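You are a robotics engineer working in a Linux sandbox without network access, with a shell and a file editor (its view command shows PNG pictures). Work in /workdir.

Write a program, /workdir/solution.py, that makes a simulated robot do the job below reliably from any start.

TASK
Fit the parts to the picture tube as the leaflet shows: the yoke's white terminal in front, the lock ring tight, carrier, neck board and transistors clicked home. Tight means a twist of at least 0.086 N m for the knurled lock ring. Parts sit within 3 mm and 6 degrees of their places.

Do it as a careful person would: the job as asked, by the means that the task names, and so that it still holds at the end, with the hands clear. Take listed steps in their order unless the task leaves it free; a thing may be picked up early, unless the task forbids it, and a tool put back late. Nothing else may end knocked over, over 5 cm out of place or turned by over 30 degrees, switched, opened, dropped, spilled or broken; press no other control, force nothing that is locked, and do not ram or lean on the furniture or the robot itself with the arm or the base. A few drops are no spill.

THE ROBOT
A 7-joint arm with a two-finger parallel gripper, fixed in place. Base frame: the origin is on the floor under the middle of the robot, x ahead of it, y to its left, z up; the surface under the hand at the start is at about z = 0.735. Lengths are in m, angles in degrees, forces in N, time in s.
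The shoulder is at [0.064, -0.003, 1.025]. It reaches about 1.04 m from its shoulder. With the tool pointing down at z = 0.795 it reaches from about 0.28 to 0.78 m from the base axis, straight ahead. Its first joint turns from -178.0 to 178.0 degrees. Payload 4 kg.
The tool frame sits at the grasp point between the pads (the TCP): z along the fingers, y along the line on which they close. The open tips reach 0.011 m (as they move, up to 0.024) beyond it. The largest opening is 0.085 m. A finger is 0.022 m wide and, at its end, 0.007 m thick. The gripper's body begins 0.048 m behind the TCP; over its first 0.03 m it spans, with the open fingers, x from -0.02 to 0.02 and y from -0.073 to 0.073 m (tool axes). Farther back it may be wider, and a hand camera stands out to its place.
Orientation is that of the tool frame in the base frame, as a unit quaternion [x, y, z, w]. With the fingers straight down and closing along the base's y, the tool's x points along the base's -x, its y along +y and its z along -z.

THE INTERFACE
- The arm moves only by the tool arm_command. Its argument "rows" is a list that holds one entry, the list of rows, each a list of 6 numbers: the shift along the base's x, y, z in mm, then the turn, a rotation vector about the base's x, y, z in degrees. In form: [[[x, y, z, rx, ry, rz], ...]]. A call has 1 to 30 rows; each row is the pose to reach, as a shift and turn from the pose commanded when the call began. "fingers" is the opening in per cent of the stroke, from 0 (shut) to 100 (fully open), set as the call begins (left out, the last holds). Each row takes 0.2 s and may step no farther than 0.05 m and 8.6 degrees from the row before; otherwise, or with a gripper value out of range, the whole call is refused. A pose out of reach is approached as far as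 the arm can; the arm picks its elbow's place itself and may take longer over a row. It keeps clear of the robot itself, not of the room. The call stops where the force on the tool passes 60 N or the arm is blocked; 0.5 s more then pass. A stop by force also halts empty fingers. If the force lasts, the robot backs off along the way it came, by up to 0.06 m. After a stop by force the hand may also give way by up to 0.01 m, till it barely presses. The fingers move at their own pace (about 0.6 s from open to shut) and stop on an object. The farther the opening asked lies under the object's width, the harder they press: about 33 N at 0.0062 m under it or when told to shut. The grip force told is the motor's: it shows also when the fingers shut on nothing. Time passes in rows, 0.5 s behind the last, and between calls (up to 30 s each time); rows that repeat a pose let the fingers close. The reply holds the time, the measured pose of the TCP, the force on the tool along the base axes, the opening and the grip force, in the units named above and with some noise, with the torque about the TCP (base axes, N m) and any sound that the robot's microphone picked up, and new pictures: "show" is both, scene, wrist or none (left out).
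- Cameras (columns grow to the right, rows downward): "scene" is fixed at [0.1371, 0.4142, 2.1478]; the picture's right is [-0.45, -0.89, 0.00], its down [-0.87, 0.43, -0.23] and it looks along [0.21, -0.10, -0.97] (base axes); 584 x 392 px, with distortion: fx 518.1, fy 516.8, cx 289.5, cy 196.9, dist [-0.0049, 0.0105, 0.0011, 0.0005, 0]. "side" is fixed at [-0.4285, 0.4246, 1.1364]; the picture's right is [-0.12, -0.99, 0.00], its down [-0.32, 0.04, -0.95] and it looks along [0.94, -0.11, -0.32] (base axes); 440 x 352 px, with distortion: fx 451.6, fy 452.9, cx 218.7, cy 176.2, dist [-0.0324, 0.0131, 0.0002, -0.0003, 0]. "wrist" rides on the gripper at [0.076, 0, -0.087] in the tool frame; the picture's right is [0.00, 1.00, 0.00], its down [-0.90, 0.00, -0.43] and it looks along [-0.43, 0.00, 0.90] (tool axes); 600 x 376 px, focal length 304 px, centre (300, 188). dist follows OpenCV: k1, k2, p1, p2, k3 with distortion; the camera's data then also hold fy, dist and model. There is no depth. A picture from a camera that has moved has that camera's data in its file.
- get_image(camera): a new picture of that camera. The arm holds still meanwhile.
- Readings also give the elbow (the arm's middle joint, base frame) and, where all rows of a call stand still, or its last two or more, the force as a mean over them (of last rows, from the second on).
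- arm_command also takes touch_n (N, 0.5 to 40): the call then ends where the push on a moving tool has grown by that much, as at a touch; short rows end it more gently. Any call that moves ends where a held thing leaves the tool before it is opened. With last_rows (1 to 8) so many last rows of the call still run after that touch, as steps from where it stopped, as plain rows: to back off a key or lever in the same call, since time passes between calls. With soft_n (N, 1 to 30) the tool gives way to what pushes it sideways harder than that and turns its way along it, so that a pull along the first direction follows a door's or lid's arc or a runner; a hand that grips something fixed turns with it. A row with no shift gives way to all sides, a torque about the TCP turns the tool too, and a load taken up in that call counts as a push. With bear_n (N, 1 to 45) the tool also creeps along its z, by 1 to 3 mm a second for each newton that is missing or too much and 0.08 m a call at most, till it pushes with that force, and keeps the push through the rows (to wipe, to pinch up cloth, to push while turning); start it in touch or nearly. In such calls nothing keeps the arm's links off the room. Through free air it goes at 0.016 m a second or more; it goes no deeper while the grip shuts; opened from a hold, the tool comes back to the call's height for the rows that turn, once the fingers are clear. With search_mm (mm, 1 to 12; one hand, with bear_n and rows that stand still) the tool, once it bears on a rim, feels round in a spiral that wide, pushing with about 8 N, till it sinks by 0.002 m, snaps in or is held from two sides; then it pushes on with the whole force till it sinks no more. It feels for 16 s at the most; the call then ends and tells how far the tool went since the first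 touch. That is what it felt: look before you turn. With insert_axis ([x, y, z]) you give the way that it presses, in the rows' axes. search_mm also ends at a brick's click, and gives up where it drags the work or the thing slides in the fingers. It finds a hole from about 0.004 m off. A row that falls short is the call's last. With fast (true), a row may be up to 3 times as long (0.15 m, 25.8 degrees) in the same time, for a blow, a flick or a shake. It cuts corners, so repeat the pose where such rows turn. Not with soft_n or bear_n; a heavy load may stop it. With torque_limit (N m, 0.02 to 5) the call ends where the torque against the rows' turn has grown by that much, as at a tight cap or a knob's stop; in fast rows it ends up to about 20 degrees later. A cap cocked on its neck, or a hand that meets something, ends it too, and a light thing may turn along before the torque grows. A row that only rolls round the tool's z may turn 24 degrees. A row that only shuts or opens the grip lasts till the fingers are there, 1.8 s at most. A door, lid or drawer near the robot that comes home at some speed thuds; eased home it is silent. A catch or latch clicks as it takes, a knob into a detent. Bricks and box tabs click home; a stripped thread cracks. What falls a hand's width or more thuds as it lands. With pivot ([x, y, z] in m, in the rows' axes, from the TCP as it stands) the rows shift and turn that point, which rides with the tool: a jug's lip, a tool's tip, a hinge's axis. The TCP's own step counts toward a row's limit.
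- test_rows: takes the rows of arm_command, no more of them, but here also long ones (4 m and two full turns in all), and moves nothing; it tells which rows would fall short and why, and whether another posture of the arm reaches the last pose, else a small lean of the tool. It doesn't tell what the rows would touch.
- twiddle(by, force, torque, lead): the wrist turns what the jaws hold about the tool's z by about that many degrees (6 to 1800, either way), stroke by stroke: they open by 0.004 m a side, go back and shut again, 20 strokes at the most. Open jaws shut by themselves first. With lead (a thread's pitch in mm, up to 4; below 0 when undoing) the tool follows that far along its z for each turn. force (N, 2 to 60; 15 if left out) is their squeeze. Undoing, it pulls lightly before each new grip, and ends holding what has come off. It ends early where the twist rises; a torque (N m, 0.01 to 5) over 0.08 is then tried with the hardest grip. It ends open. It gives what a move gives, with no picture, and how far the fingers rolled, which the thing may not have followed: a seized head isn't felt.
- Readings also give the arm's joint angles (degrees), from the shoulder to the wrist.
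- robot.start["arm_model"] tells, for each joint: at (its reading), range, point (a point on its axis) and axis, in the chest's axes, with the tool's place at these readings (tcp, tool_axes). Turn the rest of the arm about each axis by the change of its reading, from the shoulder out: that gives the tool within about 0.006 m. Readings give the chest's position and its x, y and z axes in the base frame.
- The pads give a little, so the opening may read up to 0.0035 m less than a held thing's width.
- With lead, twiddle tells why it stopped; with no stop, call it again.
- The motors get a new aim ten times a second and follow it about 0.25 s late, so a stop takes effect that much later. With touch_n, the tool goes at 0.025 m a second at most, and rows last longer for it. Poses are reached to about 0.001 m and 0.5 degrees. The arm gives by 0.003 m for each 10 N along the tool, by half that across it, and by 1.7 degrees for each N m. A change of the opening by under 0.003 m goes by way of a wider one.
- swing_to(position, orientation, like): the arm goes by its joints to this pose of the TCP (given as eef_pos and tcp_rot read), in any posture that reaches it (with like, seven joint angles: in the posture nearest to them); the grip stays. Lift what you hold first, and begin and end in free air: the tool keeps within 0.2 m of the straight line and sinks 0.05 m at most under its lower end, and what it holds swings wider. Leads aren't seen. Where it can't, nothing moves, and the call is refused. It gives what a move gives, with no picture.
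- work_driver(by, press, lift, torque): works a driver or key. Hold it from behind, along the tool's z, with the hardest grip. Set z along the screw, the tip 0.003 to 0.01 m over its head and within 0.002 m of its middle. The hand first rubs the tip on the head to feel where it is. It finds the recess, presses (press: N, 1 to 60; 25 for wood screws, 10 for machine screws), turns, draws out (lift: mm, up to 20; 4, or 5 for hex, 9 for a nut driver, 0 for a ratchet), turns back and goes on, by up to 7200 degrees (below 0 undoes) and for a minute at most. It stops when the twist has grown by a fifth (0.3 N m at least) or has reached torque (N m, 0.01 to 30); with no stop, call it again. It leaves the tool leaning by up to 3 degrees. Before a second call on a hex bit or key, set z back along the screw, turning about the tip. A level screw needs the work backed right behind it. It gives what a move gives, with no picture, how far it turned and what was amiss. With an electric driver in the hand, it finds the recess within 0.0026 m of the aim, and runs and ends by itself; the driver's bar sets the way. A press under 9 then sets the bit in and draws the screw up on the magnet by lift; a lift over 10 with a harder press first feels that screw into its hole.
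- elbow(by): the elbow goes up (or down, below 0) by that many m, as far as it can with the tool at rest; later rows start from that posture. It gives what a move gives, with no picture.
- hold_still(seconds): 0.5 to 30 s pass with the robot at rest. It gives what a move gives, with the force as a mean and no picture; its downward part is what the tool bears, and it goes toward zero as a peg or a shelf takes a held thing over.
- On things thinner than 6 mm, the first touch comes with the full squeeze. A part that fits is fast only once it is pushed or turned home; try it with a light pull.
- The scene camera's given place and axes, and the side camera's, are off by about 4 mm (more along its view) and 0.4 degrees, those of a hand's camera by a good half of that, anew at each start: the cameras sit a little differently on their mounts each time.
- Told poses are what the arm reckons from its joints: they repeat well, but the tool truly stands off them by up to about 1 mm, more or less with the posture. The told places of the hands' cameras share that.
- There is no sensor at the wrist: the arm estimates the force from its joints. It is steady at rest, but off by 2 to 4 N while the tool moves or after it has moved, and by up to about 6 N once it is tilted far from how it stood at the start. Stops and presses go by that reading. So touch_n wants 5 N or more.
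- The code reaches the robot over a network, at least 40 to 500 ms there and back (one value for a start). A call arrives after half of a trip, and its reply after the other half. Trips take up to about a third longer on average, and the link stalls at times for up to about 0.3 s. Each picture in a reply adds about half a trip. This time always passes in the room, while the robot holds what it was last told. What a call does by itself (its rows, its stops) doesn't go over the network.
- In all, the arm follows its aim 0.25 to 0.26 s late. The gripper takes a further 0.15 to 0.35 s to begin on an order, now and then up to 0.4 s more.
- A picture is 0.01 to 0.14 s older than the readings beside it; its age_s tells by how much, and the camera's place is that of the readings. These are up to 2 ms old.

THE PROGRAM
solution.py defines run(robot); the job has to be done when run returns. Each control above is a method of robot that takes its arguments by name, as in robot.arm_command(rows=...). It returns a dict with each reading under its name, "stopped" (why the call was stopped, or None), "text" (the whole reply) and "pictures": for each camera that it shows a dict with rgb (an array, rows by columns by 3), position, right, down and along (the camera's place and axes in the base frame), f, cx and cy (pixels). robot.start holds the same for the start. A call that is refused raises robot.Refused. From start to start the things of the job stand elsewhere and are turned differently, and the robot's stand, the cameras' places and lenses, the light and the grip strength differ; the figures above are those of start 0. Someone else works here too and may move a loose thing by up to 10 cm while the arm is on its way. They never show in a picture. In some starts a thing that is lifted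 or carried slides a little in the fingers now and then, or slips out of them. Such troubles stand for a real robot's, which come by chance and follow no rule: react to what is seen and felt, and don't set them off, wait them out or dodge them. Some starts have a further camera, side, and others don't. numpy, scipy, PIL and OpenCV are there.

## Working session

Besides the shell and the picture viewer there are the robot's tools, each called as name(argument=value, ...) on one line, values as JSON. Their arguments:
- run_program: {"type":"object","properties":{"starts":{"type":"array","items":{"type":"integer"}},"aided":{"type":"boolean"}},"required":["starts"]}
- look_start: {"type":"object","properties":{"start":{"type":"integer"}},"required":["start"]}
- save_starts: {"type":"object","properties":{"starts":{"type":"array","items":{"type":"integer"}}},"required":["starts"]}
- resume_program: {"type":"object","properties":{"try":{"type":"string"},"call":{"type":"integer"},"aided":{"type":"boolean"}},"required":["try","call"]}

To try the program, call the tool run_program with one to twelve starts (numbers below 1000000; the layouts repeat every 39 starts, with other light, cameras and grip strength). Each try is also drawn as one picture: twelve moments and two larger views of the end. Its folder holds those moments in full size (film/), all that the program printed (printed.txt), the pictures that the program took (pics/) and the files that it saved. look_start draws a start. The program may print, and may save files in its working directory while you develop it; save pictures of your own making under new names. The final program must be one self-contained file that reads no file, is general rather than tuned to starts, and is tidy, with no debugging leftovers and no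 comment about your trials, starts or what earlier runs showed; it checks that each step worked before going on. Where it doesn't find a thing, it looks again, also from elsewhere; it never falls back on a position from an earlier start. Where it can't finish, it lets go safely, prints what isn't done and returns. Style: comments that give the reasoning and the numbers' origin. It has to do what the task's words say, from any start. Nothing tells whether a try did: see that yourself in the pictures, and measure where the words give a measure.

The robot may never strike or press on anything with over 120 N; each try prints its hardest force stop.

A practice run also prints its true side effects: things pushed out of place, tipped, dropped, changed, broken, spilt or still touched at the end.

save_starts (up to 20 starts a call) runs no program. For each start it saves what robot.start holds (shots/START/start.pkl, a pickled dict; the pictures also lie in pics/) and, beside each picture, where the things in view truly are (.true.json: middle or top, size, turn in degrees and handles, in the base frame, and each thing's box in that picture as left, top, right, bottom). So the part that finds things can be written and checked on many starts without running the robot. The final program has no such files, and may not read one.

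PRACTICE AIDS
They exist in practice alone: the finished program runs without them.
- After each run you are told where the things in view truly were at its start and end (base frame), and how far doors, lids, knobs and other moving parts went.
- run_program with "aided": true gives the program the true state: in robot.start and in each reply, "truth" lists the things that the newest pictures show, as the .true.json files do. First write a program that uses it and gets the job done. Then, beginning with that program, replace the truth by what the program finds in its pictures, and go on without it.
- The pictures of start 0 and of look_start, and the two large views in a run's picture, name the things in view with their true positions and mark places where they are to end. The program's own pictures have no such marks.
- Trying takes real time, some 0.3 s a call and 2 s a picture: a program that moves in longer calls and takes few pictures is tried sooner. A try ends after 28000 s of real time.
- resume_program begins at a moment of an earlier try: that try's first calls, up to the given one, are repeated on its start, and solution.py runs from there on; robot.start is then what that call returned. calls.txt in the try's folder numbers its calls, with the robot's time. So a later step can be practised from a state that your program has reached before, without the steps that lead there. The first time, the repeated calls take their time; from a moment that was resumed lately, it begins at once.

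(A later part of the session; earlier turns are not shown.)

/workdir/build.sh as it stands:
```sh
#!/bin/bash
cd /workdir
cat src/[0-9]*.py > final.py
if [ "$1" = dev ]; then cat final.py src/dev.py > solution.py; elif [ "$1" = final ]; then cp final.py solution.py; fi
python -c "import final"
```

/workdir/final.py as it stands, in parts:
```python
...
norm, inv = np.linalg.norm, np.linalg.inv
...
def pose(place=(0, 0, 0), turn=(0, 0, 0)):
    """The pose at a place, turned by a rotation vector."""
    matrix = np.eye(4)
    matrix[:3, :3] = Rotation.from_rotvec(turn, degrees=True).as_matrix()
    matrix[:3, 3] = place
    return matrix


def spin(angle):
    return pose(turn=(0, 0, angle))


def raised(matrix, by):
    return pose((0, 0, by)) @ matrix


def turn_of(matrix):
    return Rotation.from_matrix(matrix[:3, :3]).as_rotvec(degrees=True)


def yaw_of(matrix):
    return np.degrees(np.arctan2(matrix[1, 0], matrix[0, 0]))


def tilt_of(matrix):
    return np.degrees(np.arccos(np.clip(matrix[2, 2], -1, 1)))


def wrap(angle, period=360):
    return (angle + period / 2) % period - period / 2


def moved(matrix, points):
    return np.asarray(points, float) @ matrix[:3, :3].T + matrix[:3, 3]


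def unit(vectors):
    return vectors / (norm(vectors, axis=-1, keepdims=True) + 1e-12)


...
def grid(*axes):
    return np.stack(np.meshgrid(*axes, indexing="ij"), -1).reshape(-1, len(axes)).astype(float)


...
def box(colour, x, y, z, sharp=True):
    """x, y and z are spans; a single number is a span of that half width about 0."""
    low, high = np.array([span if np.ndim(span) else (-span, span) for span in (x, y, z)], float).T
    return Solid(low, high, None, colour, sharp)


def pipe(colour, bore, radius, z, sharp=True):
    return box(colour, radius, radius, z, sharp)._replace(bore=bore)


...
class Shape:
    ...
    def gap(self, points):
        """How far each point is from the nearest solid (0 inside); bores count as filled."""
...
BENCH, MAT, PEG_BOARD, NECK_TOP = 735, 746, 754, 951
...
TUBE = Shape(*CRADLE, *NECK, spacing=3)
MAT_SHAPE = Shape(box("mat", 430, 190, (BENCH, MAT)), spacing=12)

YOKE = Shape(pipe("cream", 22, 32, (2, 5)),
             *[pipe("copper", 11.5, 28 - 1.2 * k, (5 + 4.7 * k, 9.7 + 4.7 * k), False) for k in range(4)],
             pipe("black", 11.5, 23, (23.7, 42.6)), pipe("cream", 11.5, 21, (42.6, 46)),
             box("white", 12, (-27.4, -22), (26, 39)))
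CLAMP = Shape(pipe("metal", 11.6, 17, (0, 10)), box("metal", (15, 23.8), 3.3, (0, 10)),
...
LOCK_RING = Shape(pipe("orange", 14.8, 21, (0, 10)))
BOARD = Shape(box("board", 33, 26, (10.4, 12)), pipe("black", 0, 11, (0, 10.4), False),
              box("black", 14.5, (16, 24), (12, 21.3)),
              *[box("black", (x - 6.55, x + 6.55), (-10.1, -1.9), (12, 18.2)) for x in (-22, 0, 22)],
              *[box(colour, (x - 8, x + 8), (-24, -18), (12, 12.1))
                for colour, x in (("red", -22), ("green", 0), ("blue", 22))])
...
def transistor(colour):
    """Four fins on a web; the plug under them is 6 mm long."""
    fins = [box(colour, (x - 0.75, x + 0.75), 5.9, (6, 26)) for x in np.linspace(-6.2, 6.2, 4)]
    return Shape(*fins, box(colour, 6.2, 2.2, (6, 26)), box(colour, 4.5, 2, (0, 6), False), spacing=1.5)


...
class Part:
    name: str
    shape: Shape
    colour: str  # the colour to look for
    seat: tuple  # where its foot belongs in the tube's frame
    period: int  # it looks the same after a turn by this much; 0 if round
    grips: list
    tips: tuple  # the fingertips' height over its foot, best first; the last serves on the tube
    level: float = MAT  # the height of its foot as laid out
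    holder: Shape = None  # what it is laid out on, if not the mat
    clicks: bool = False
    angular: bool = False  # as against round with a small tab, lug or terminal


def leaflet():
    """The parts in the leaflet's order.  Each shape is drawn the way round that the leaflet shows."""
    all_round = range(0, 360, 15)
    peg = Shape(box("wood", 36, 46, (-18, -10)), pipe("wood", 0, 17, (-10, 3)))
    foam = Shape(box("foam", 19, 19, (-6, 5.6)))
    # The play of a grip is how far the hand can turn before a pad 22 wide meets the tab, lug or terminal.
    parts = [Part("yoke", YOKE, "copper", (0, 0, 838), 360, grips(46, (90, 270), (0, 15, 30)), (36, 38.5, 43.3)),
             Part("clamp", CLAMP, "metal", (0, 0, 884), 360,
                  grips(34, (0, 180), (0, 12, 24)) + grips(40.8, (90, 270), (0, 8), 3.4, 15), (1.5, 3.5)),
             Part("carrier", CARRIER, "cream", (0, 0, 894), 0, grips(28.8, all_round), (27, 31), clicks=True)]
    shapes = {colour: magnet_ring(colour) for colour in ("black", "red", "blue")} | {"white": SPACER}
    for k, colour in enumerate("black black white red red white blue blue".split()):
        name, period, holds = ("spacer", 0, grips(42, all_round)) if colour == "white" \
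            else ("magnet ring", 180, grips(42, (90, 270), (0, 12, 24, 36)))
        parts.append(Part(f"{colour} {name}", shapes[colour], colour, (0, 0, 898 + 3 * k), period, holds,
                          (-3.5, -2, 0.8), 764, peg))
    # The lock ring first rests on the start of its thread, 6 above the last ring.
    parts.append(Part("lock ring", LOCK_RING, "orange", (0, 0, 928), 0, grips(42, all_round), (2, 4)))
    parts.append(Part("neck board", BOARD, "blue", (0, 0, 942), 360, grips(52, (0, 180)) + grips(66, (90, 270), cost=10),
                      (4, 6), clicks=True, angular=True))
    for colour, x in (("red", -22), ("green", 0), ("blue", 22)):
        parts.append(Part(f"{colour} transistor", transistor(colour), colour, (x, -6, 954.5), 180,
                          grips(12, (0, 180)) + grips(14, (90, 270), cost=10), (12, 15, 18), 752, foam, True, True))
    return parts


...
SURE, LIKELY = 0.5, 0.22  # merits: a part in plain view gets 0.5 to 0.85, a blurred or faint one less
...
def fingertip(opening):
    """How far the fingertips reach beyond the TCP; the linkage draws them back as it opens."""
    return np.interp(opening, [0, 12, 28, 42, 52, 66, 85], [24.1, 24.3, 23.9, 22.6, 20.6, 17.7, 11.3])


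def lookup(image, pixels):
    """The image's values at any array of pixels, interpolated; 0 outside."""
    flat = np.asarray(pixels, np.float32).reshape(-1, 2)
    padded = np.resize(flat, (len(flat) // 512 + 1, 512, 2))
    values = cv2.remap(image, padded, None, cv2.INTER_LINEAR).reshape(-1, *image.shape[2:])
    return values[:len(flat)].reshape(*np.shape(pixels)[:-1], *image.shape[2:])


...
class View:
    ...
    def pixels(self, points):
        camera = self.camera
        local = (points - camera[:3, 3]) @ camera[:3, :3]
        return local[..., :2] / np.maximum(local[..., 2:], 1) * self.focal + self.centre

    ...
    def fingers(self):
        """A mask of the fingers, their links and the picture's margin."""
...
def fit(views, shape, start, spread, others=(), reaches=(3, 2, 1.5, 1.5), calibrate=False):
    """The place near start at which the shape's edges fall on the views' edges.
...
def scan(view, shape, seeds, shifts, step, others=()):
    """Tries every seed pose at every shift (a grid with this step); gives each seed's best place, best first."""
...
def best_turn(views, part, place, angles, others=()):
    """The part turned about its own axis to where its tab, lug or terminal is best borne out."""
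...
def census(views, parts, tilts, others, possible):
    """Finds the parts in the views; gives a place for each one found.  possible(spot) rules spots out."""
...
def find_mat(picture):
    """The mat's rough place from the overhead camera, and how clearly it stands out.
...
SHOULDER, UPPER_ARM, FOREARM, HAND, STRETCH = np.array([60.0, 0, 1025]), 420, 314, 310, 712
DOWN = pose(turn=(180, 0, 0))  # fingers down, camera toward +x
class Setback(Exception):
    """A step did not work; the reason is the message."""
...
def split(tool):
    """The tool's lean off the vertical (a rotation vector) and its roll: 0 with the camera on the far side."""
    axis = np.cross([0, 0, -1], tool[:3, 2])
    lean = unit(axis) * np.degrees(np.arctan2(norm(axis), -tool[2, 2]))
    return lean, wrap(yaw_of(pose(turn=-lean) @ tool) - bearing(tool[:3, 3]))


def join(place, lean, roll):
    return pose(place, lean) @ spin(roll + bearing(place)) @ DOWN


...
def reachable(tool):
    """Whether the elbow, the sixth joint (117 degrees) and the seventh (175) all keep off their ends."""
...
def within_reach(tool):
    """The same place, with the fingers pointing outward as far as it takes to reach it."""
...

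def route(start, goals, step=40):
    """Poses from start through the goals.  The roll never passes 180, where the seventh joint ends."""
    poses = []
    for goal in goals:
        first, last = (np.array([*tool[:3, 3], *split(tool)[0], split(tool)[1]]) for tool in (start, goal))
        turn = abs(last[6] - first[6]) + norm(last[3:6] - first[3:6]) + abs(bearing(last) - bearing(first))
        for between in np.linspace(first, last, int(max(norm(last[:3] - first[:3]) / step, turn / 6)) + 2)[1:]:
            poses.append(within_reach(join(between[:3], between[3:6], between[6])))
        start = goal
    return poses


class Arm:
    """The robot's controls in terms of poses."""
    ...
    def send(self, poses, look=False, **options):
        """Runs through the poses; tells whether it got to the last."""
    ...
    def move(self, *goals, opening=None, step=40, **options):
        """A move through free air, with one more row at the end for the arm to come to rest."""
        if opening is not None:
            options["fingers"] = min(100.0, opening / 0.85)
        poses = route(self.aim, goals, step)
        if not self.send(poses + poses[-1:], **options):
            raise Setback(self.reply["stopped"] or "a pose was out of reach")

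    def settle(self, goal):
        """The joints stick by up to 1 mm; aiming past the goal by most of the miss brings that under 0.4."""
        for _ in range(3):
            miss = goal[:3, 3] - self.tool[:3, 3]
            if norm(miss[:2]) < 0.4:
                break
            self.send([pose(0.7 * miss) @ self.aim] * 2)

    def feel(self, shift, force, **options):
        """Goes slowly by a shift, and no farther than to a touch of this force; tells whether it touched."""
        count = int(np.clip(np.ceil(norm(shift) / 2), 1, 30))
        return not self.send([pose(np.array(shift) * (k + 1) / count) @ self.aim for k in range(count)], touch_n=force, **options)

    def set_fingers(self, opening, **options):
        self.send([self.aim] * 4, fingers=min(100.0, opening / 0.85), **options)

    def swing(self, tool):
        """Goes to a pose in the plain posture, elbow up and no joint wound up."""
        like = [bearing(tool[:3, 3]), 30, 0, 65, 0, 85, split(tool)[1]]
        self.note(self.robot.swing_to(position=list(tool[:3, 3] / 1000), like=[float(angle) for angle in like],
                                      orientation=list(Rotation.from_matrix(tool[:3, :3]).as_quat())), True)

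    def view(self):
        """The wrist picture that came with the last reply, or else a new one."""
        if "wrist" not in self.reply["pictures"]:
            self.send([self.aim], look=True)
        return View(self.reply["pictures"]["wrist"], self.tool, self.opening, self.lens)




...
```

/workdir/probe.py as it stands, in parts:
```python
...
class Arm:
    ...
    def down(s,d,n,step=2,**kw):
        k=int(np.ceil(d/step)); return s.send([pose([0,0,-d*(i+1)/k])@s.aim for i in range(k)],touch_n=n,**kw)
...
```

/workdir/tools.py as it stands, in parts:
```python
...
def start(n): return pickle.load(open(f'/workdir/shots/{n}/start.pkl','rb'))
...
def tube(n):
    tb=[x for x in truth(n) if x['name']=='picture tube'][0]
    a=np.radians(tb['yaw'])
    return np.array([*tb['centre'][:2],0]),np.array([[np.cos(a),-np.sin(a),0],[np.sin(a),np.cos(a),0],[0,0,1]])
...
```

```bash
cd /workdir; python - <<'E'
s=open('src/20_models.py').read()
s=s.replace('''MAT_SHAPE = Shape(box("mat", 430, 190, (BENCH, MAT)), spacing=12)
''','''MAT_SHAPE = Shape(box("mat", 430, 190, (BENCH, MAT)), spacing=12)
# These three are only there to keep the hand off.
FUNNEL = Shape(box("glass", 84, 68, (766, 800)), box("glass", 62, 52, (800, 820)), pipe("glass", 0, 35, (820, 836)))
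TABLE = Shape(box("wood", 2000, 2000, (0, BENCH)))
LEAFLET = Shape(box("white", 430, (0, 30), (0, 300)))
''')
s=s.replace('''    colour: str  # the colour to look for
''','')
s=s.replace('YOKE, "copper", ','YOKE, ').replace('CLAMP, "metal", ','CLAMP, ').replace('CARRIER, "cream", ','CARRIER, ').replace('shapes[colour], colour, ','shapes[colour], ').replace('LOCK_RING, "orange", ','LOCK_RING, ').replace('BOARD, "blue", ','BOARD, ').replace('transistor(colour), colour, ','transistor(colour), ')
s=s.replace('(1.5, 3.5))','(1.5, 3.5, 5.5))')
open('src/20_models.py','w').write(s)
s=open('src/40_arm.py').read()
s=s.replace('''def route(''','''def hand_points(opening):
    """Points on the fingers, their links, the palm, the camera and the wrist, in the tool's frame."""
    half, tip = opening / 2, fingertip(opening)
    finger = np.concatenate([grid(steps(11, 5.5), [half, half + 7], tip - np.arange(0, 21, 5)),
                             grid(steps(11, 11), [half, half + 15], [tip - 28, tip - 38]),
                             grid(steps(20, 20), [half + 15, half + 30], [-35, -48, -78])])
    wrist = [moved(spin(angle), grid([48], [0], np.arange(-100, -300, -45))) for angle in range(0, 360, 30)]
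    return np.concatenate([finger, finger * [1, -1, 1], grid(steps(20, 5), steps(20, 5), [-48]),
                           grid([45, 68, 92], steps(46, 23), [-72, -112]), *wrist])


def hold(grip, lean, tips, aside):
    """The tool's pose in a part's frame.

    A lean about the closing axis points the fingers toward the camera's side.  Their lower corner is then
    at the height tips, and the part's axis crosses their end this far aside of its middle, toward that corner.
    """
    height = tips + (11 - aside) * abs(np.sin(np.radians(lean)))
    return (pose((grip.middle, 0, height), (0, 0, grip.heading)) @ pose(turn=(0, -lean, 0)) @ DOWN
            @ pose((aside * np.sign(lean), 0, -fingertip(grip.width))))


def route(''')
s=s.replace('''    def view(self):''','''    def twist(self, by, torque):
        """Turns what is between the fingers along a thread of pitch 2; gives how far, and whether it came tight."""
        self.note(self.robot.twiddle(by=by, force=15, torque=torque, lead=2 * np.sign(by).item()), True)
        return abs(self.reply["fingers rolled"]), "twist" in (self.reply["stopped"] or "")

    def view(self):''')
open('src/40_arm.py','w').write(s)
E
cat > src/50_job.py <<'E'


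# --------------------------------------------------------------------------------------------- job

HIGH = 1030  # at this height of the TCP a held part clears the finished tube (981) by 13 or more
SPARE = 12  # how much wider than a part the fingers open round it
FLAT = [3, 3, 0.01, 0.01, 0.01, 3]  # the spread of a thing that stands on a known level
# Spots in the tube's frame for the camera to look straight down on.  From 380 up it takes in 750 x 290
# clear of the fingers, so the first three cover the mat; the others see round the tube and past the mat.
NEAR_SPOTS = (-270, -90), (260, -170), (300, -20)
FAR_SPOTS = (400, -90), (130, -10), (0, -210), (-130, -10), (-400, -40), (-330, -200)


class Job:
    def __init__(self, robot):
        self.robot, self.arm, self.parts = robot, Arm(robot), leaflet()
        self.mat = self.tube = None
        self.places = {}  # where each part was last seen, unless it is held or fitted
        self.homes = {}  # where the parts with a holder were laid out
        self.decoys = []  # shapes and spots that a close look did not bear out
        self.fitted = []
        self.held, self.width = None, 0  # the held part's pose in the tool's frame, and the grip's width

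    # ---- what is where

    def over(self, x, y, z, heading=90, lean=0):
        """A pose of the tool in the tube's frame."""
        return self.tube @ pose((x, y, z), (0, 0, heading)) @ pose(turn=(0, -lean, 0)) @ DOWN

    def seat(self, part):
        return self.tube @ pose(part.seat)

    def scenery(self):
        """The tube and what is on it, as (shape, place) pairs."""
        return [(TUBE, self.tube)] + [(part.shape, self.seat(part)) for part in self.fitted]

    def obstacles(self, part):
        """What the hand must keep off while it handles this part, each with a margin for how well it is known."""
        leaflet_stand = self.mat @ pose((0, 215, BENCH), (-30, 0, 0))
        return ([(TUBE, self.tube, 1.5), (FUNNEL, self.tube, 2), (LEAFLET, leaflet_stand, 3),
                 (MAT_SHAPE, self.mat, 0.7), (TABLE, self.mat, 0.7)]
                + [(other.shape, self.seat(other), 0.7) for other in self.fitted]
                + [(other.holder, home, 0.7) for other, home in self.homes.items()]
                + [(other.shape, place, 3.5) for other, place in self.places.items() if other is not part])

    def clear(self, tool, width, part):
        """Whether the hand fits in at this pose, both shut on a width and open round it."""
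        points = moved(tool, np.concatenate([hand_points(width), hand_points(width + SPARE)]))
        return all(shape.gap(moved(inv(place), points)).min() >= margin for shape, place, margin in self.obstacles(part))

    def entry(self, part):
        """The height under which the part's foot is round the neck or in its socket."""
        return part.seat[2] + 6 if part.seat[2] > NECK_TOP else NECK_TOP

    def threaded(self, part, place):
        """Whether the part is on its way down to its seat, or on it."""
        off = moved(inv(self.seat(part)), place[:3, 3])
        return norm(off[:2]) < 6 and off[2] > -6 and place[2, 3] < self.entry(part)

    # ---- looking

    def travel(self, goal, **options):
        """Goes straight to a pose close by; to any other up, across above everything, and down."""
        aim = self.arm.aim
        far = norm((goal - aim)[:2, 3]) > 25 or norm(turn_of(goal @ inv(aim))) > 25
        self.arm.move(*[raised(tool, max(0, HIGH - tool[2, 3])) for tool in (aim, goal) if far], goal, **options)

    def look_from(self, tool, **options):
        self.travel(tool, look=True, **options)
        return self.arm.view()

    def begin(self):
        """Finds mat and tube, calibrates the wrist camera on the tube and looks the parts over."""
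        arm, scene = self.arm, self.robot.start["pictures"]["scene"]
        arm.move(raised(arm.aim, max(0, 1050 - arm.aim[2, 3])), opening=85)
        for aside in (40, -80, None):
            self.mat, contrast = find_mat(scene)
            self.tube = self.mat @ pose((0, 55, 0))  # a first guess: the middle of the mat's far part
            if contrast > 0.1:
                arm.swing(within_reach(self.over(0, 0, 1070)))
                view = arm.view()
                bare = moved(self.mat, grid(steps(120, 10), np.arange(-150, -60, 10), [MAT]))
                arm.lens.mat_colour = np.median(lookup(view.rgb, view.pixels(bare)), 0)
                if self.spot_tube(view):
                    break
            if aside is None:
                raise Setback("the tube was not found")
            arm.move(spin(aside) @ arm.aim)  # the arm may have stood in the overhead camera's way
            scene = self.robot.get_image(camera="scene")["pictures"]["scene"]
        # Turning the hand over the tube tells the camera's offset apart from the tube's place.
        tools = [self.over(0, 0, 1000, heading) for heading in (0, 90, 180)] + [self.over(0, -70, 1010)]
        views = [view]
        for tool in tools:
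            arm.move(tool, look=True)
            views.append(arm.view())
        self.tube = fit(views, TUBE, self.tube, [5, 5, 0.01, 0.01, 0.01, 2], (), (10, 8, 6, 4, 3, 2, 1.5, 1.5), True)
        views = self.survey(NEAR_SPOTS, [25])
        self.mat = fit(views, MAT_SHAPE, self.mat, [20, 20, 0.01, 0.01, 0.01, 2], self.scenery(), (25, 20, 12, 6, 3, 2))

    def spot_tube(self, view):
        """Looks for the tube within 120 and 30 degrees of where it is thought to be; tells whether it is there."""
        seeds = [self.tube @ spin(yaw) for yaw in steps(30, 3)]
        starts = scan(view, TUBE, seeds, grid(steps(120, 4), steps(120, 4), [0]), 4, self.scenery()[1:])
        place, score = best_fit([view], TUBE, starts[:3], FLAT)
        if score > 0.4:
            self.tube = place
        return score > 0.4

    def track(self, view, others=()):
        """Keeps up with the tube, which stands loose.  Once the board is on, it is the nearer landmark."""
        board = next((part for part in self.fitted if part.shape is BOARD), None)
        shape, place = (BOARD, self.seat(board)) if board else (TUBE, self.tube)
        others = [thing for thing in [*self.scenery(), *others] if thing[0] is not shape]
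        found, score = best_fit([view], shape, [place], FLAT, others)
        if score < 0.35:
            for heading in (90, 0, 180):
                if self.spot_tube(self.look_from(self.over(0, -40, 1070, heading))):
                    raise Setback("the tube has been moved")
            raise Setback("the tube was not found")
        # One view has the tube to about 0.5; a smaller change than that says less than the calibration did.
        if board or norm((found - place)[:2, 3]) > 0.8 or abs(yaw_of(inv(place) @ found)) > 0.7:
            self.tube = found @ inv(place) @ self.tube

    def survey(self, spots, tilts, on_tube=False):
        """Looks down from each spot and takes stock of the loose parts."""
        def possible(part, spot):
            x, y, _ = np.abs(moved(inv(self.tube), spot))
            return (-200 < moved(inv(self.mat), spot)[1] < 225 and (on_tube or x > 108 or y > 90)
                    and not any(shape is part.shape and norm((spot - decoy)[:2]) < 25 for shape, decoy in self.decoys))

        # The camera looks 25.5 degrees inward, so this lean turns it straight down, 31 beyond the TCP.
        views = [self.look_from(self.over(x, y - 31, HIGH, 90, 25.5), opening=85) for x, y in spots]
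        self.places = census(views, self.parts[len(self.fitted):], tilts, self.scenery(), possible)
        for part, place in self.places.items():
            if part.holder and abs(place[2, 3] - part.level) < 2 and tilt_of(place) < 1:
                self.homes[part] = place
        return views

    def search(self, part):
        self.survey(NEAR_SPOTS, [25, 90])
        if part not in self.places:
            self.decoys.clear()
            self.survey(NEAR_SPOTS + FAR_SPOTS, [25, 90], True)
        if part not in self.places:
            raise Setback("it was not found")

    def in_hand(self, view, part):
        """Measures how the part sits in the fingers; it may have slid along them, or turned or nodded between them."""
        shape, others, expected = part.shape, self.scenery(), view.tool @ self.held
        place, score = best_fit([view], shape, [expected], [1, 1, 0.3, 1, 1, 2], others)
        pads = view.tool @ pose((0, 0, fingertip(self.width) - 4))
        seeds = [pads @ pose(turn=(0, nod, 0)) @ inv(pads) @ expected @ spin(yaw)
                 for nod in steps(12, 6) for yaw in (steps(24, 6) if part.angular else [0])]
        shifts = grid(steps(6, 1), [0], np.arange(-3, 9)) @ view.tool[:3, :3].T
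        slid, worth = best_fit([view], shape, scan(view, shape, seeds, shifts, 1, others)[:3], [2, 2, 2, 5, 5, 8], others)
        if worth > score + 0.03:
            place, score = slid, worth
        if part.period and not part.angular:
            turned = best_turn([view], part, place, steps(part.period / 2, 4), others)
            place, score = best_fit([view], shape, [turned], [0.5, 0.5, 0.3, 1, 1, 4], others)
        if score > LIKELY:
            self.held = inv(view.tool) @ place
        return score > LIKELY

    def inspect(self, part):
        """Looks at the part on the tube and notes its place there, if any; tells whether that is its seat."""
        shape = part.shape
        # The yoke's terminal is hidden from behind; all else shows from there.
        height = max(NECK_TOP, part.seat[2] + shape.high[2]) + 36
        view = self.look_from(self.over(*part.seat[:2], height, 0 if shape is YOKE else 90), opening=70)
        self.track(view, [(shape, self.seat(part))])
        seat, others = self.seat(part), self.scenery()
        place, score = best_fit([view], shape, [seat], [0.5, 0.5, 0.5, 1, 1, 3], others)
        seeds = [seat @ spin(yaw) for yaw in (steps(24, 6) if part.angular else [0])]
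        shifts = grid([0], [0], np.arange(0, self.entry(part) - part.seat[2] + 2))
        stuck, worth = best_fit([view], shape, scan(view, shape, seeds, shifts, 1, others)[:2], [1, 1, 2, 5, 5, 8], others)
        if worth > score + 0.1:
            place, score = stuck, worth
        if part.period and not part.angular:
            turned = best_turn([view], part, place, steps(part.period / 2, 4), others)
            place, score = best_fit([view], shape, [turned], [0.5, 0.5, 0.3, 1, 1, 4], others)
        self.places.pop(part, None)
        if score < LIKELY:
            return False
        self.places[part], off = place, inv(seat) @ place
        # The task allows 3 and 6 degrees; the rest is left for the picture's own error.
        return norm(off[:3, 3]) < 2.2 and tilt_of(off) < 4 and abs(wrap(yaw_of(off), part.period or 1)) < 3.5

    # ---- planning

    def landing(self, part, held, width, target, period):
        """The tool's pose from which a part so held is left on a target; None if the hand has no room there.

        The part can be left in any turn of its period.  Where the palm would meet the neck or the fingertips
        the ring below, it is let go a little early and slides the rest.
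        """
        tools = [target @ spin(turn) @ inv(held) for turn in range(0, 360, period or 15)]
        tools = sorted(filter(reachable, tools), key=lambda tool: abs(split(tool)[1]))[:3]
        for drop, tool in product(np.arange(0, 0.5 if part.clicks else 12, 0.5), tools):
            if self.clear(raised(tool, drop), width, part):
                return raised(tool, drop)
        return None

    def plan(self, part):
        """The best pose of the tool to grip the part as it lies, and the grip's width; None if there is none."""
        place, choices, best = self.places[part], [], (np.inf, None)
        threaded = self.threaded(part, place)
        for grip, lean, (rank, tips), way in product(part.grips, steps(60, 5), enumerate(part.tips), (1, 0, -1)):
            aside = way * min(6, abs(lean) / 5)
            covered = tips + (11 - aside) * abs(np.sin(np.radians(lean))) <= part.shape.high[2] - 2.1
            if covered and (lean or way == 1):
                choices.append((grip.cost + 0.7 * abs(lean) + 6 * rank + 2 * (1 - way), grip, lean, tips, aside))
        for cost, grip, lean, tips, aside in sorted(choices, key=lambda choice: choice[0]):
            if cost >= best[0]:
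                break
            held = inv(hold(grip, lean, tips, aside))
            tool = place @ inv(held)
            cost += norm(turn_of(tool @ inv(self.arm.aim))) / 15
            if cost < best[0] and tool[2, 2] < -0.45 and reachable(tool) and reachable(raised(tool, 20)) \
                    and self.clear(tool, grip.width, part):
                # A grip that will not do on the tube costs a second one, after setting the part down.
                direct = (abs(lean) <= 20 or part.angular) and (threaded or self.landing(
                    part, held, grip.width, self.seat(part), part.period) is not None)
                best = min(best, (cost + 40 * (not direct), (tool, grip.width)), key=lambda entry: entry[0])
        return best[1]

    # ---- handling

    def hover(self, part, tool):
        """A pose above a grip, square to its closing axis, with the fingertips over all that stands round."""
        top = self.entry(part) + 30 if self.threaded(part, self.places[part]) else 802
        up = unit(np.array([0, 0, 1]) - tool[2, 1] * tool[:3, 1])
        return pose(up * max(20, (top - moved(tool, (0, 0, 24))[2]) / up[2])) @ tool

    def approach(self, part):
        """Goes over the part and looks again, till the plan holds; gives the pose to grip at."""
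        for _ in range(8):
            if part not in self.places:
                self.search(part)
            place = self.places[part]
            spot = moved(place, part.shape.middle)
            tool, self.width = self.plan(part) or (within_reach(join(spot + [0, 0, 70], [0, 0, 0], 0)), 70)
            if self.threaded(part, place):
                self.travel(self.hover(part, tool), opening=self.width + SPARE)
                return tool
            view = self.look_from(within_reach(self.hover(part, tool)), opening=self.width + SPARE)
            for reach in (10, 60):
                self.places[part], score = locate(view, part, spot, reach, [25, 90], self.scenery(), [place])
                if score > 0.3:
                    break
            else:
                del self.places[part]
                self.decoys.append((part.shape, spot))
                continue
            again = self.plan(part)
            if again and again[1] == self.width and norm((again[0] - tool)[:3, 3]) < 10 \
                    and norm(turn_of(again[0] @ inv(tool))) < 20:
                return again[0]
        raise Setback("no grip was found")

    def fetch(self, part):
        arm = self.arm
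        tool = self.approach(part)
        place = self.places[part]
        above = pose(unit((self.hover(part, tool) - tool)[:3, 3]) * 20) @ tool
        if self.threaded(part, place):
            above = self.hover(part, tool)
        arm.move(above, step=10, touch_n=10) if False else None
        arm.move(within_reach(self.hover(part, tool)))
        arm.settle(self.hover(part, tool))
        arm.feel((tool - self.hover(part, tool))[:3, 3], 8)
        if arm.tool[2, 3] > tool[2, 3] + 2:
            raise Setback("the fingers met something on the way down")
        arm.set_fingers(0)
        # The pads give by up to 3.5.
        if not -5.5 < arm.opening - self.width < 2.5:
            arm.set_fingers(self.width + SPARE)
            raise Setback("the grip's width is not the part's")
        # The pads centre the part between them, so only the tool's other two misses stay in the grip.
        self.held = inv(tool @ pose(moved(inv(tool), arm.tool[:3, 3]) * [1, 0, 1])) @ place
        if part.holder and abs(place[2, 3] - part.level) < 2:
            self.homes[part] = place
        del self.places[part]
        if not self.threaded(part, place):
            arm.move(raised(arm.aim, 20), step=5)

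    def release(self):
        self.arm.set_fingers(self.width + SPARE - 2)
        self.held = None
        self.arm.move(raised(self.arm.aim, 20), step=10)

    def set_down(self, part):
        """Leaves the held part on its holder, or else on the nearest free spot of the mat that is in easy reach."""
        arm = self.arm
        if part in self.homes:
            targets = [self.homes[part]]
        else:
            spots = moved(self.mat, grid(steps(380, 20), steps(140, 20), [MAT]))
            room = np.min([shape.gap(moved(inv(place), spots + [0, 0, 8])) for shape, place, _ in self.obstacles(part)
                           if shape not in (MAT_SHAPE, TABLE)], 0)
            spots = spots[(room > 60) & (np.abs(norm((spots - SHOULDER)[:, :2], axis=1) - 490) < 130)]
            targets = map(pose, spots[np.argsort(norm(spots - arm.aim[:3, 3], axis=1))])
        for target in targets:
            period = part.period if part in self.homes else 0
            if (tool := self.landing(part, self.held, self.width, target, period)) is None:
                continue
            self.in_hand(self.look_from(raised(tool, 50)), part)
            if (tool := self.landing(part, self.held, self.width, target, period)) is None:
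                continue
            self.travel(raised(tool, 50))
            arm.settle(raised(tool, 50))
            arm.feel((0, 0, -51), 8)
            left = arm.tool @ self.held
            self.places[part] = raised(left, target[2, 3] - left[2, 3])
            return self.release()
        raise Setback("there is no room to set it down")

    def line_up(self, part):
        """Brings the held part over its seat; gives the pose to go down to, or None if this grip will not do."""
        arm, settled = self.arm, False
        for look in range(4):
            tool = self.landing(part, self.held, self.width, self.seat(part), part.period)
            if tool is None:
                return None
            if self.threaded(part, arm.tool @ self.held):
                above = raised(tool, arm.aim[2, 3] - tool[2, 3])
            else:
                # 12 over the entry leaves room for the part to have slid down in the fingers.
                above = raised(tool, self.entry(part) + 12 - (tool @ self.held)[2, 3])
            settled = look and norm((above - arm.tool)[:3, 3]) < 2 and norm(turn_of(above @ inv(arm.tool))) < 3
            self.travel(above, look=not settled)
            if settled or look == 3:
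                arm.settle(above)
                return tool
            view = arm.view()
            if not self.in_hand(view, part):
                return None
            self.track(view, [(part.shape, view.tool @ self.held)])

    def deliver(self, part):
        """Takes the held part to its seat and lets go of it there."""
        arm, clicks = self.arm, self.arm.clicks
        for attempt in range(4):
            tool = self.line_up(part)
            if tool is None:
                break
            # A click takes some 6 N, for which the arm gives by 2.
            arm.feel((0, 0, tool[2, 3] - arm.tool[2, 3] - 4 * part.clicks), 10)
            if arm.opening < self.width - 7:
                raise Setback("it slipped out")
            if attempt and arm.tool[2, 3] > tool[2, 3] + 2.5:
                arm.send([arm.aim] * 3, bear_n=12, search_mm=4, insert_axis=[0, 0, -1])
                arm.aim = arm.tool.copy()
            if part.clicks and arm.clicks == clicks and arm.tool[2, 3] < tool[2, 3] + 2.5:
                arm.feel((0, 0, -7), 20)
            if arm.clicks > clicks if part.clicks else arm.tool[2, 3] < tool[2, 3] + 2.5:
                if part.period and not part.clicks:
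                    self.square_up(part)
                return self.release()
            arm.move(raised(arm.aim, 8), step=4)
        if self.threaded(part, arm.tool @ self.held):
            arm.feel((0, 0, self.entry(part) + 12 - (arm.tool @ self.held)[2, 3]), 10)
        self.set_down(part)
        raise Setback("it needs a new grip")

    def square_up(self, part):
        """Turns the held part about the neck, if it has turned in the fingers on its way down."""
        view = self.arm.view()
        self.in_hand(view, part)
        seat = self.seat(part)
        off = wrap(yaw_of(inv(seat) @ view.tool @ self.held), part.period)
        goal = seat @ spin(-off) @ inv(seat) @ self.arm.aim
        if abs(off) > 1.5 and reachable(goal):
            self.arm.move(goal)

    def tighten(self, part):
        """Screws the lock ring down from the start of its thread: 6 at a pitch of 2 is three turns."""
        arm, foot = self.arm, part.seat[2]
        tool = self.over(0, 0, foot + 4 + fingertip(42))
        self.travel(raised(tool, 35), opening=42 + SPARE)
        arm.settle(raised(tool, 35))
        arm.feel((0, 0, -35), 8)
        # One turn a call keeps the arm's posture.  0.2 N m is twice what is asked; a second stop at once confirms it.
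        total = 0
        for _ in range(8):
            turned, tight = arm.twist(360, 0.2)
            total += turned
            if tight and turned < 15:
                break
        arm.move(raised(arm.aim, 80), step=10)
        arm.swing(self.over(0, 0, HIGH))
        part.seat = (0, 0, 922)
        if not (tight and self.inspect(part)):
            raise Setback("it is not tight")

    def install(self, part):
        """Fits a part and sees that it sits right; after a setback it finds out where the part is and goes on."""
        arm = self.arm
        for attempt in range(8):
            try:
                if self.held is None:
                    self.fetch(part)
                self.deliver(part)
                if self.inspect(part):
                    break
                raise Setback("it does not sit right")
            except Setback as setback:
                print(f"{part.name}: {setback}")
                self.recover(part)
        else:
            raise Setback("eight attempts failed")
        if part.shape is LOCK_RING:
            self.tighten(part)
        del self.places[part]
        self.fitted.append(part)

    def recover(self, part):
        arm = self.arm
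        if self.held is not None and arm.opening < self.width - 7:
            lost, self.held = arm.tool @ self.held, None
            arm.set_fingers(self.width + SPARE)
            arm.move(raised(arm.aim, max(0, HIGH - arm.aim[2, 3])))
            if norm((lost - self.seat(part))[:2, 3]) < 30:
                self.inspect(part)
        elif self.held is None:
            arm.move(raised(arm.aim, 30), step=10)

    def leave(self):
        """Puts down whatever is held and takes the hand well above the tube and toward the robot."""
        if self.held is not None:
            self.set_down(self.parts[len(self.fitted)])
        if self.tube is not None:
            self.travel(self.over(0, -130, 1060))


def run(robot):
    job = Job(robot)
    try:
        job.begin()
        for part in job.parts:
            job.install(part)
    except Setback as setback:
        print(f"Stopped: {setback}. Not done:", ", ".join(part.name for part in job.parts[len(job.fitted):]))
    job.leave()
E
python - <<'E'
s=open('/workdir/src/50_job.py').read()
a=s.index("        above = pose(unit((self.hover"); b=s.index("        if arm.tool[2, 3] > tool[2, 3] + 2:")
s=s[:a]+'''        above = self.hover(part, tool)
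        if not reachable(above):
            above = raised(tool, 20)
        arm.move(above, step=10)
        arm.settle(above)
        arm.feel((tool - above)[:3, 3], 8)
'''+s[b:]
open('/workdir/src/50_job.py','w').write(s)
E
cat > src/dev.py <<'E'


# ===== development only =====
import pickle, sys, time, builtins, traceback
np.set_printoptions(suppress=True,precision=1,linewidth=200)
REC=[]; LOG=open('log.txt','w'); J=[None]
def log(*a): print(f"{J[0].arm.reply['t']:6.1f}",*a,file=LOG,flush=True)
def _tpose(t):
    P=pose((*np.array(t['centre'][:2])*1000,t['foot_top_z'][0]*1000),(0,0,t['yaw']))
    if 'clamp' in t['name']: P=P@pose((-3.6,0,0))
    if 'tube' in t['name']: P[2,3]=0
    return P
def _err(part,place):
    job=J[0]; T=[t for t in job.arm.reply.get('truth') or [] if all(w in t['name'] for w in part.name.split()) and (part.name!='yoke' or 'clamp' not in t['name'])]
    if not T or place is None: return ''
    t=min(T,key=lambda t:norm((_tpose(t)-place)[:3,3])); d=_tpose(t)
    return f"ERR{(place-d)[:3,3]@job.tube[:3,:3]} y{wrap(yaw_of(inv(d)@place),part.period or 1):.1f} truetilt {t['tilt']}"
def _rel(place,to=None):
    d=inv(J[0].tube if to is None else to)@place
    return f"{d[:3,3]} y{yaw_of(d):.1f} t{tilt_of(d):.1f}"
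_view=Arm.view
def view(self):
    v=_view(self); job=J[0]; f=sys._getframe(1)
    if f.f_code.co_name=='look_from': f=f.f_back
    REC.append((f.f_code.co_name,self.reply['pictures']['wrist'],self.tool,self.opening,self.reply.get('truth'),self.lens.offset.copy(),self.lens.mat_colour.copy(),
      dict(n=len(job.fitted),tube=job.tube,held=job.held,width=job.width,place=job.places.get(job.parts[min(15,len(job.fitted))]))))
    return v
Arm.view=view
_note=Arm.note
def note(self,reply,adrift):
    _note(self,reply,adrift)
    if J[0]:
        for l in reply['text'].split('\n'):
            if l.startswith(('heard','fingers rolled')) or 'out of reach' in l or 'first touch' in l: log('     >',l[:200])
        if reply['stopped']: log('     > STOP',reply['stopped'][:110],'w',round(self.opening,1),'F',reply['ft_force'])
Arm.note=note
def wrapm(cls,name,after):
    f=getattr(cls,name)
    def g(self,*a,**k):
        r=f(self,*a,**k); after(self,r,*a,**k); return r
    setattr(cls,name,g)
SC={}
_bf=best_fit
def best_fit(views,shape,starts,spread,others=()):
    r=_bf(views,shape,starts,spread,others); SC.setdefault('s',[]).append(round(float(r[1]),2)); return r
def scores():
    return SC.pop('s',[])[-5:]
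_loc=locate
def locate(view,part,spot,reach,*a):
    r=_loc(view,part,spot,reach,*a)
    if reach!=30: log(f'  locate#{len(REC)-1}',reach,_rel(r[0]) if r[0] is not None else None,round(r[1],2),scores(),_err(part,r[0]))
    else: scores()
    return r
wrapm(Job,'survey',lambda s,r,*a:log('survey: missing',[p.name for p in s.parts[len(s.fitted):] if p not in s.places]))
wrapm(Job,'plan',lambda s,r,p:log('  plan',r and (f"w{r[1]} lean {norm(split(r[0])[0]):.0f} roll {split(r[0])[1]:.0f} inpart {_rel(r[0]@DOWN,s.places[p])}")))
wrapm(Job,'fetch',lambda s,r,p:log('  fetched w',round(s.arm.opening,1)))
_ih=Job.in_hand
def in_hand(s,view,p):
    old=s.held; r=_ih(s,view,p); d=inv(old)@s.held
    log(f'  in_hand#{len(REC)-1}',r,'change',(s.held-old)[:3,3],f'y{yaw_of(d):.1f} t{tilt_of(d):.1f}',scores(),_err(p,view.tool@s.held)); return r
Job.in_hand=in_hand
_tr=Job.track
def track(s,view,others=()):
    old=s.tube; scores(); _tr(s,view,others)
    sc=scores()
    if s.tube is not old or sc[-1]<0.5: log('    track',_rel(s.tube,old),sc)
Job.track=track
wrapm(Job,'inspect',lambda s,r,p:log(f'  inspect#{len(REC)-1}',r,_rel(s.places[p],s.seat(p)) if p in s.places else None,scores(),_err(p,s.places.get(p))))
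_rl=Job.release
def release(s):
    p=s.parts[len(s.fitted)]; log('  release at',_rel(s.arm.tool@s.held,s.seat(p)),'F',s.arm.reply['ft_force']); _rl(s)
Job.release=release
_in=Job.install
def install(s,p):
    log('==',p.name); _in(s,p)
Job.install=install
_init=Job.__init__
def init(s,robot):
    _init(s,robot); J[0]=s
Job.__init__=init
_print=print
def print(*a,**k):
    _print(*a,**k)
    if 'file' not in k and J[0]: log('!!!!',*a)
_run=run
def run(robot):
    try: _run(robot)
    finally: pickle.dump((robot.start.get('truth'),J[0].mat,J[0].tube,REC),open('rec.pkl','wb'))
E
./build.sh dev; python -m pyflakes final.py 2>/dev/null | head
```

```text
(no output)
```

run_program(starts=[5], aided=true)

```text
start 5: the program ran to its end; ended at 555 s after 216 calls; force stops 0; side effects: none; picture: runs/014_start5/film.png
truly, at the start (base frame, m): picture tube middle [0.439, 0.419, 0.848], turned -45.0 degrees; deflection yoke middle [0.514, 0.231, 0.769], turned -80.0 degrees; yoke clamp middle [0.602, 0.333, 0.751], turned -58.0 degrees; black magnet ring middle [0.244, 0.662, 0.765], turned -45.0 degrees; black magnet ring middle [0.23, 0.549, 0.765], turned -45.0 degrees; white spacer ring middle [0.131, 0.648, 0.765], turned -45.0 degrees; red magnet ring middle [0.344, 0.563, 0.765], turned -45.0 degrees; red magnet ring middle [0.181, 0.598, 0.765], turned -45.0 degrees; white spacer ring middle [0.294, 0.613, 0.765], turned -45.0 degrees; blue magnet ring middle [0.28, 0.5, 0.765], turned -45.0 degrees; blue magnet ring middle [0.195, 0.712, 0.765], turned -45.0 degrees; ring carrier middle [0.587, 0.187, 0.767], turned -45.0 degrees; knurled lock ring middle [0.661, 0.261, 0.751], turned -45.0 degrees; neck board middle [0.73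, 0.193, 0.757], turned -45.0 degrees; red gun transistor middle [0.675, 0.138, 0.765], turned -45.0 degrees; green gun transistor middle [0.622, 0.084, 0.765], turned -45.0 degrees
truly, at the end (base frame, m): picture tube middle [0.439, 0.418, 0.848], turned -45.0 degrees; deflection yoke middle [0.44, 0.418, 0.861], turned -44.0 degrees; yoke clamp middle [0.437, 0.421, 0.889], turned 136.0 degrees; black magnet ring middle [0.244, 0.662, 0.765], turned -45.0 degrees; black magnet ring middle [0.23, 0.549, 0.765], turned -45.0 degrees; white spacer ring middle [0.131, 0.648, 0.765], turned -45.0 degrees; red magnet ring middle [0.344, 0.563, 0.765], turned -45.0 degrees; red magnet ring middle [0.181, 0.598, 0.765], turned -45.0 degrees; white spacer ring middle [0.294, 0.613, 0.765], turned -45.0 degrees; blue magnet ring middle [0.28, 0.5, 0.765], turned -45.0 degrees; blue magnet ring middle [0.195, 0.712, 0.765], turned -45.0 degrees; ring carrier middle [0.587, 0.187, 0.767], turned -45.0 degrees; knurled lock ring middle [0.661, 0.261, 0.751], turned -45.0 degrees; neck board middle [0.73, 0.193, 0.757], turned -45.0 degrees; red gun transistor middle [0.675, 0.138, 0.765], turned -45.0 degrees; green gun transistor middle [0.622, 0.084, 0.765], turned -45.0 degrees
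yoke: it does not sit right
yoke: it does not sit right
yoke: it does not sit right
yoke: it needs a new grip
yoke: it does not sit right
yoke: stopped in row 4: the held thing left the tool; the commanded pose is now the measured one
clamp: it does not sit right
clamp: it does not sit right
clamp: it does not sit right
clamp: the grip's width is not the part's
clamp: the grip's width is not the part's
clamp: the fingers met something on the way down
clamp: the grip's width is not the part's
clamp: the grip's width is not the part's
Stopped: eight attempts failed. Not done: clamp, carrier, black magnet ring, black magnet ring, white spacer, red magnet ring, red magnet ring, white spacer, blue magnet ring, blue magnet ring, lock ring, neck board, red transistor, green transistor, blue transistor
```

```bash
cd /workdir; cut -c1-200 runs/014_start5/log.txt | head -90
```

```text
  39.0 survey: missing []
  39.0 == yoke
  39.0   plan w46 lean 0 roll -17 inpart [-0.  -0.  57.8] y90.0 t0.0
  67.4   locate#8 10 [185.2 -79.7 745.9] y-35.3 t0.0 0.72 [0.65, 0.72] ERR[-1.7 -0.6 -0.1] y-0.2 truetilt 0
  67.4   plan w46 lean 0 roll -17 inpart [ 0.   0.  57.8] y90.0 t0.0
  76.6   fetched w 46.0
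  80.1   in_hand#9 True change [ 0.4 -1.3 -0.9] y0.3 t0.4 [0.66, 0.68, 0.67] ERR[-1.2 -0.6  0.8] y0.3 truetilt 0
  92.4   in_hand#10 True change [ 0.4 -0.3  0.3] y4.2 t0.4 [0.64, 0.61, 0.66] ERR[-1.3 -0.3  0.7] y4.4 truetilt 0
  94.1   release at [-0.5  0.7  9.1] y-0.3 t0.3 F [-0.4, 0.3, -2.9]
 102.2   inspect#11 False [-0.1  0.4  0.3] y-5.1 t0.2 [0.71, 0.73, 0.73] ERR[-1.2 -0.9  0.3] y-1.0 truetilt 0
 102.2 !!!! yoke: it does not sit right
 104.5   plan w46 lean 20 roll -8 inpart [ -0.  -11.2  60.2] y90.0 t20.0
 120.3   fetched w 42.1
 121.5   in_hand#12 True change [-0.4 -1.2  0.1] y0.0 t0.2 [0.76, 0.58, 0.77] ERR[-1.5 -1.4  0. ] y-1.3 truetilt 0
 128.0   in_hand#13 True change [-0.7 -0.1 -0.1] y-48.0 t0.3 [0.76, 0.76, 0.78] ERR[-1.9 -1.8 -0.1] y-49.2 truetilt 0
 131.8   release at [ 1.1 -0.7  0.1] y-0.0 t0.2 F [-3.3, -4.3, 9.3]
 143.8   inspect#14 False [-0.4  0.4  0.3] y-97.9 t0.3 [0.68, 0.68, 0.74] ERR[-1.5 -0.8  0.3] y-146.8 truetilt 0
 143.8 !!!! yoke: it does not sit right
 145.9   plan w46 lean 20 roll -102 inpart [  0.  -11.2  60.2] y90.0 t20.0
 159.8   fetched w 42.1
 167.3   in_hand#15 True change [-0.3 -1.2  0.3] y3.5 t0.3 [0.74, 0.49, 0.75] ERR[-1.3 -1.   0.4] y-143.9 truetilt 0
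 170.6   in_hand#16 True change [-0.5  0.3  0. ] y0.0 t0.4 [0.74, 0.75, 0.75] ERR[-1.6 -1.6  0.1] y-144.0 truetilt 0
 170.6   release at [0.2 0.3 0.1] y-0.2 t0.0 F [-0.2, 0.9, 2.3]
 180.2   inspect#17 False [0.2 1.1 0.2] y144.3 t0.2 [0.66, 0.67, 0.71] ERR[-1.6 -0.8  0.2] y0.4 truetilt 0
 180.2 !!!! yoke: it does not sit right
 182.3   plan w46 lean 20 roll -39 inpart [ 0.  11.2 60.2] y-90.0 t20.0
 199.0   fetched w 42.1
 209.4   in_hand#18 True change [-0.4 -1.  -0. ] y0.3 t0.3 [0.76, 0.76, 0.76] ERR[-1.1 -2.2  0.6] y0.1 truetilt 0
 216.8   release at [  -1.5 -155.6  -91.8] y179.4 t0.1 F [-2.8, 1.7, 0.4]
 220.1 !!!! yoke: it needs a new grip
 221.7   plan w46 lean 0 roll -35 inpart [ 0.   0.  57.8] y-120.0 t0.0
 226.7   locate#19 10 [  -1.7 -154.7  746.1] y177.1 t0.0 0.7 [0.72, 0.72, 0.24, 0.23, 0.14] ERR[-1.7 -1.1  0.1] y-2.8 truetilt 0
 226.7   plan w46 lean 0 roll -37 inpart [-0.  -0.  57.8] y-120.0 t0.0
 239.0   fetched w 46.0
 248.1   in_hand#20 True change [ 2.6  0.3 -0.3] y3.0 t0.4 [0.27, 0.66, 0.65] ERR[-1.9 -1.4  0.4] y0.9 truetilt 1
 249.8   in_hand#21 True change [ 0.2 -0.1 -0.1] y80.0 t0.0 [0.64, 0.64, 0.68] ERR[-1.9 -1.8  0.5] y80.7 truetilt 0
 254.4   in_hand#22 True change [-0.3 -1.8 -0. ] y2.7 t0.0 [0.58, 0.43, 0.64] ERR[-1.7 -1.3  1. ] y83.0 truetilt 0
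 263.7   in_hand#23 True change [ 0.5 -0.   0.4] y-1.1 t0.6 [0.62, 0.62, 0.62] ERR[-2.1 -0.4  0.6] y82.0 truetilt 0
 263.7   release at [-0.3  0.1  8.6] y-1.1 t0.4 F [1.1, 1.2, -2.7]
 275.3   inspect#24 False [0.6 0.1 0.2] y-91.6 t0.2 [0.69, 0.7, 0.75] ERR[-0.5 -1.1  0.2] y-7.5 truetilt 0
 275.3 !!!! yoke: it does not sit right
 277.5   plan w46 lean 20 roll -95 inpart [ -0.  -11.2  60.2] y90.0 t20.0
 288.9   fetched w 41.2
 290.3      > STOP stopped in row 4: the held thing left the tool; the commanded pose is now the measured one w 8.0 F [1.8, 4.2, -0.6]
 290.3 !!!! yoke: stopped in row 4: the held thing left the tool; the commanded pose is now the measured one
 295.4   inspect#25 False [0.5 0.5 0.1] y-91.5 t0.2 [0.69, 0.69, 0.74] ERR[-1.3 -1.4  0.1] y-1.4 truetilt 0
 295.4   plan w46 lean 20 roll -95 inpart [  0.  -11.2  60.2] y90.0 t20.0
 310.4   fetched w 42.1
 317.1   in_hand#26 True change [-0.1 -1.1 -0. ] y0.0 t0.4 [0.77, 0.53, 0.77] ERR[-1.6 -1.2  0.2] y-1.0 truetilt 0
 323.5   in_hand#27 True change [0.3 0.  0.1] y0.0 t0.1 [0.78, 0.78, 0.78] ERR[-1.8 -1.3 -0.1] y-1.1 truetilt 0
 323.5   release at [ 0.7 -0.1 -0.1] y-0.2 t0.1 F [-2.0, -0.4, 3.5]
 333.3   inspect#28 True [1.1 0.5 0. ] y0.2 t0.1 [0.72, 0.72, 0.72] ERR[-1.4 -0.7  0. ] y-0.7 truetilt 0
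 333.3 == clamp
 333.3   plan w34 lean 0 roll -25 inpart [ 0.   0.  24.8] y-0.0 t0.0
 339.1   locate#29 10 [172.3  55.1 746.2] y-13.4 t0.0 0.66 [0.67, 0.67, 0.4, 0.44, 0.21] ERR[-1.5 -1.   0.2] y-0.3 truetilt 0
 339.1   plan w34 lean 0 roll -90 inpart [ 0.   0.  24.8] y0.0 t0.0
 339.1   plan w34 lean 0 roll -90 inpart [ 0.   0.  24.8] y0.0 t0.0
 345.4   locate#30 10 [172.4  55.  746.1] y-13.9 t0.0 0.65 [0.67, 0.66, 0.4, 0.45, 0.14] ERR[-1.3 -1.1  0.1] y-0.8 truetilt 0
 345.4   plan w34 lean 0 roll -91 inpart [-0.  -0.  24.8] y0.0 t0.0
 360.5   fetched w 32.4
 364.0   in_hand#31 True change [-0.7  0.4 -0. ] y-92.2 t0.4 [0.55, 0.55, 0.59] ERR[-1.5 -0.3  0.6] y-92.9 truetilt 0
 369.2   in_hand#32 True change [ 0.1 -1.9  0.1] y8.0 t0.6 [0.61, 0.59, 0.63] ERR[-1.4 -1.1 -0.1] y-85.0 truetilt 0
 370.8   in_hand#33 True change [-0.   0.3 -0. ] y84.0 t0.2 [0.66, 0.66, 0.65] ERR[-1.  -1.5 -0.3] y-0.9 truetilt 0
 386.4   in_hand#34 True change [-0.   1.7  0.2] y-80.7 t0.9 [0.39, 0.27, 0.49] ERR[-1.5 -1.6  0.3] y-81.6 truetilt 1
 390.4   release at [ 1.5 -1.1 -0. ] y0.2 t1.0 F [1.2, 3.6, 2.1]
 395.7   inspect#35 False [-0.2 -0.7  0.3] y-83.0 t0.3 [0.43, 0.46, 0.54] ERR[-1.5 -1.9  0.3] y-164.9 truetilt 0
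 395.7 !!!! clamp: it does not sit right
 397.7   plan w34 lean 0 roll 4 inpart [ 0.   0.  24.8] y180.0 t0.0
 410.5   fetched w 34.0
 415.7   in_hand#36 True change [ 8.8 -0.5  7. ] y5.3 t14.8 [0.1, 0.25, 0.28] ERR[-7.8 -1.1 -6.2] y-158.8 truetilt 1
 417.7   in_hand#37 True change [-8.1 -0.  -3.2] y64.4 t12.8 [0.14, 0.28, 0.24] ERR[ 2.  -1.2  3.2] y-94.6 truetilt 15
 422.1   in_hand#38 True change [-0.3 -0.9 -3.4] y20.9 t3.0 [0.19, 0.62, 0.66] ERR[-1.3 -1.9  0.1] y-73.9 truetilt 2
 433.7   in_hand#39 True change [-0.1  0.3  0. ] y-0.1 t0.9 [0.52, 0.53, 0.52] ERR[-1.4 -0.8 -0.1] y-74.8 truetilt 1
 433.7   release at [ 0.2 -0.2 -0.1] y0.0 t0.8 F [1.8, 1.1, -0.8]
 438.6   inspect#40 False [-0.  -0.3  0.2] y-104.1 t0.2 [0.48, 0.47, 0.58] ERR[-1.6 -0.9  0.2] y-178.0 truetilt 0
 438.6 !!!! clamp: it does not sit right
 440.5   plan w34 lean 0 roll -17 inpart [ 0.  -0.  24.8] y180.0 t0.0
 453.7   fetched w 32.4
 459.7   in_hand#41 True change [ 1.4 -0.9  0.2] y2.0 t0.4 [0.23, 0.22, 0.45] ERR[-0.6 -1.3  0. ] y-177.3 truetilt 0
 459.7     track [ 1.3 -0.3 -0. ] y-0.1 t0.0 [0.81]
 463.9   in_hand#42 True change [-0.5  0.   1.4] y-0.0 t0.3 [0.55, 0.59, 0.59] ERR[-0.2 -1.3 -1.4] y-177.3 truetilt 0
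 463.9   release at [ 0.3  0.1 -1.4] y-0.3 t0.7 F [-2.3, 1.6, -0.1]
 472.3     track [-1.4 -0.2 -0. ] y-0.0 t0.0 [0.73]
 472.3   inspect#43 False [0.6 0.2 0.2] y-89.4 t0.2 [0.41, 0.43, 0.51] ERR[-1.4 -1.3  0.2] y93.5 truetilt 0
 472.3 !!!! clamp: it does not sit right
 474.2   plan w34 lean 0 roll -2 inpart [ 0.   0.  24.8] y180.0 t0.0
 489.3 !!!! clamp: the grip's width is not the part's
 490.9   plan w34 lean 0 roll -2 inpart [ 0.   0.  24.8] y180.0 t0.0
 505.4 !!!! clamp: the grip's width is not the part's
 507.0   plan w34 lean 0 roll -2 inpart [ 0.   0.  24.8] y180.0 t0.0
```

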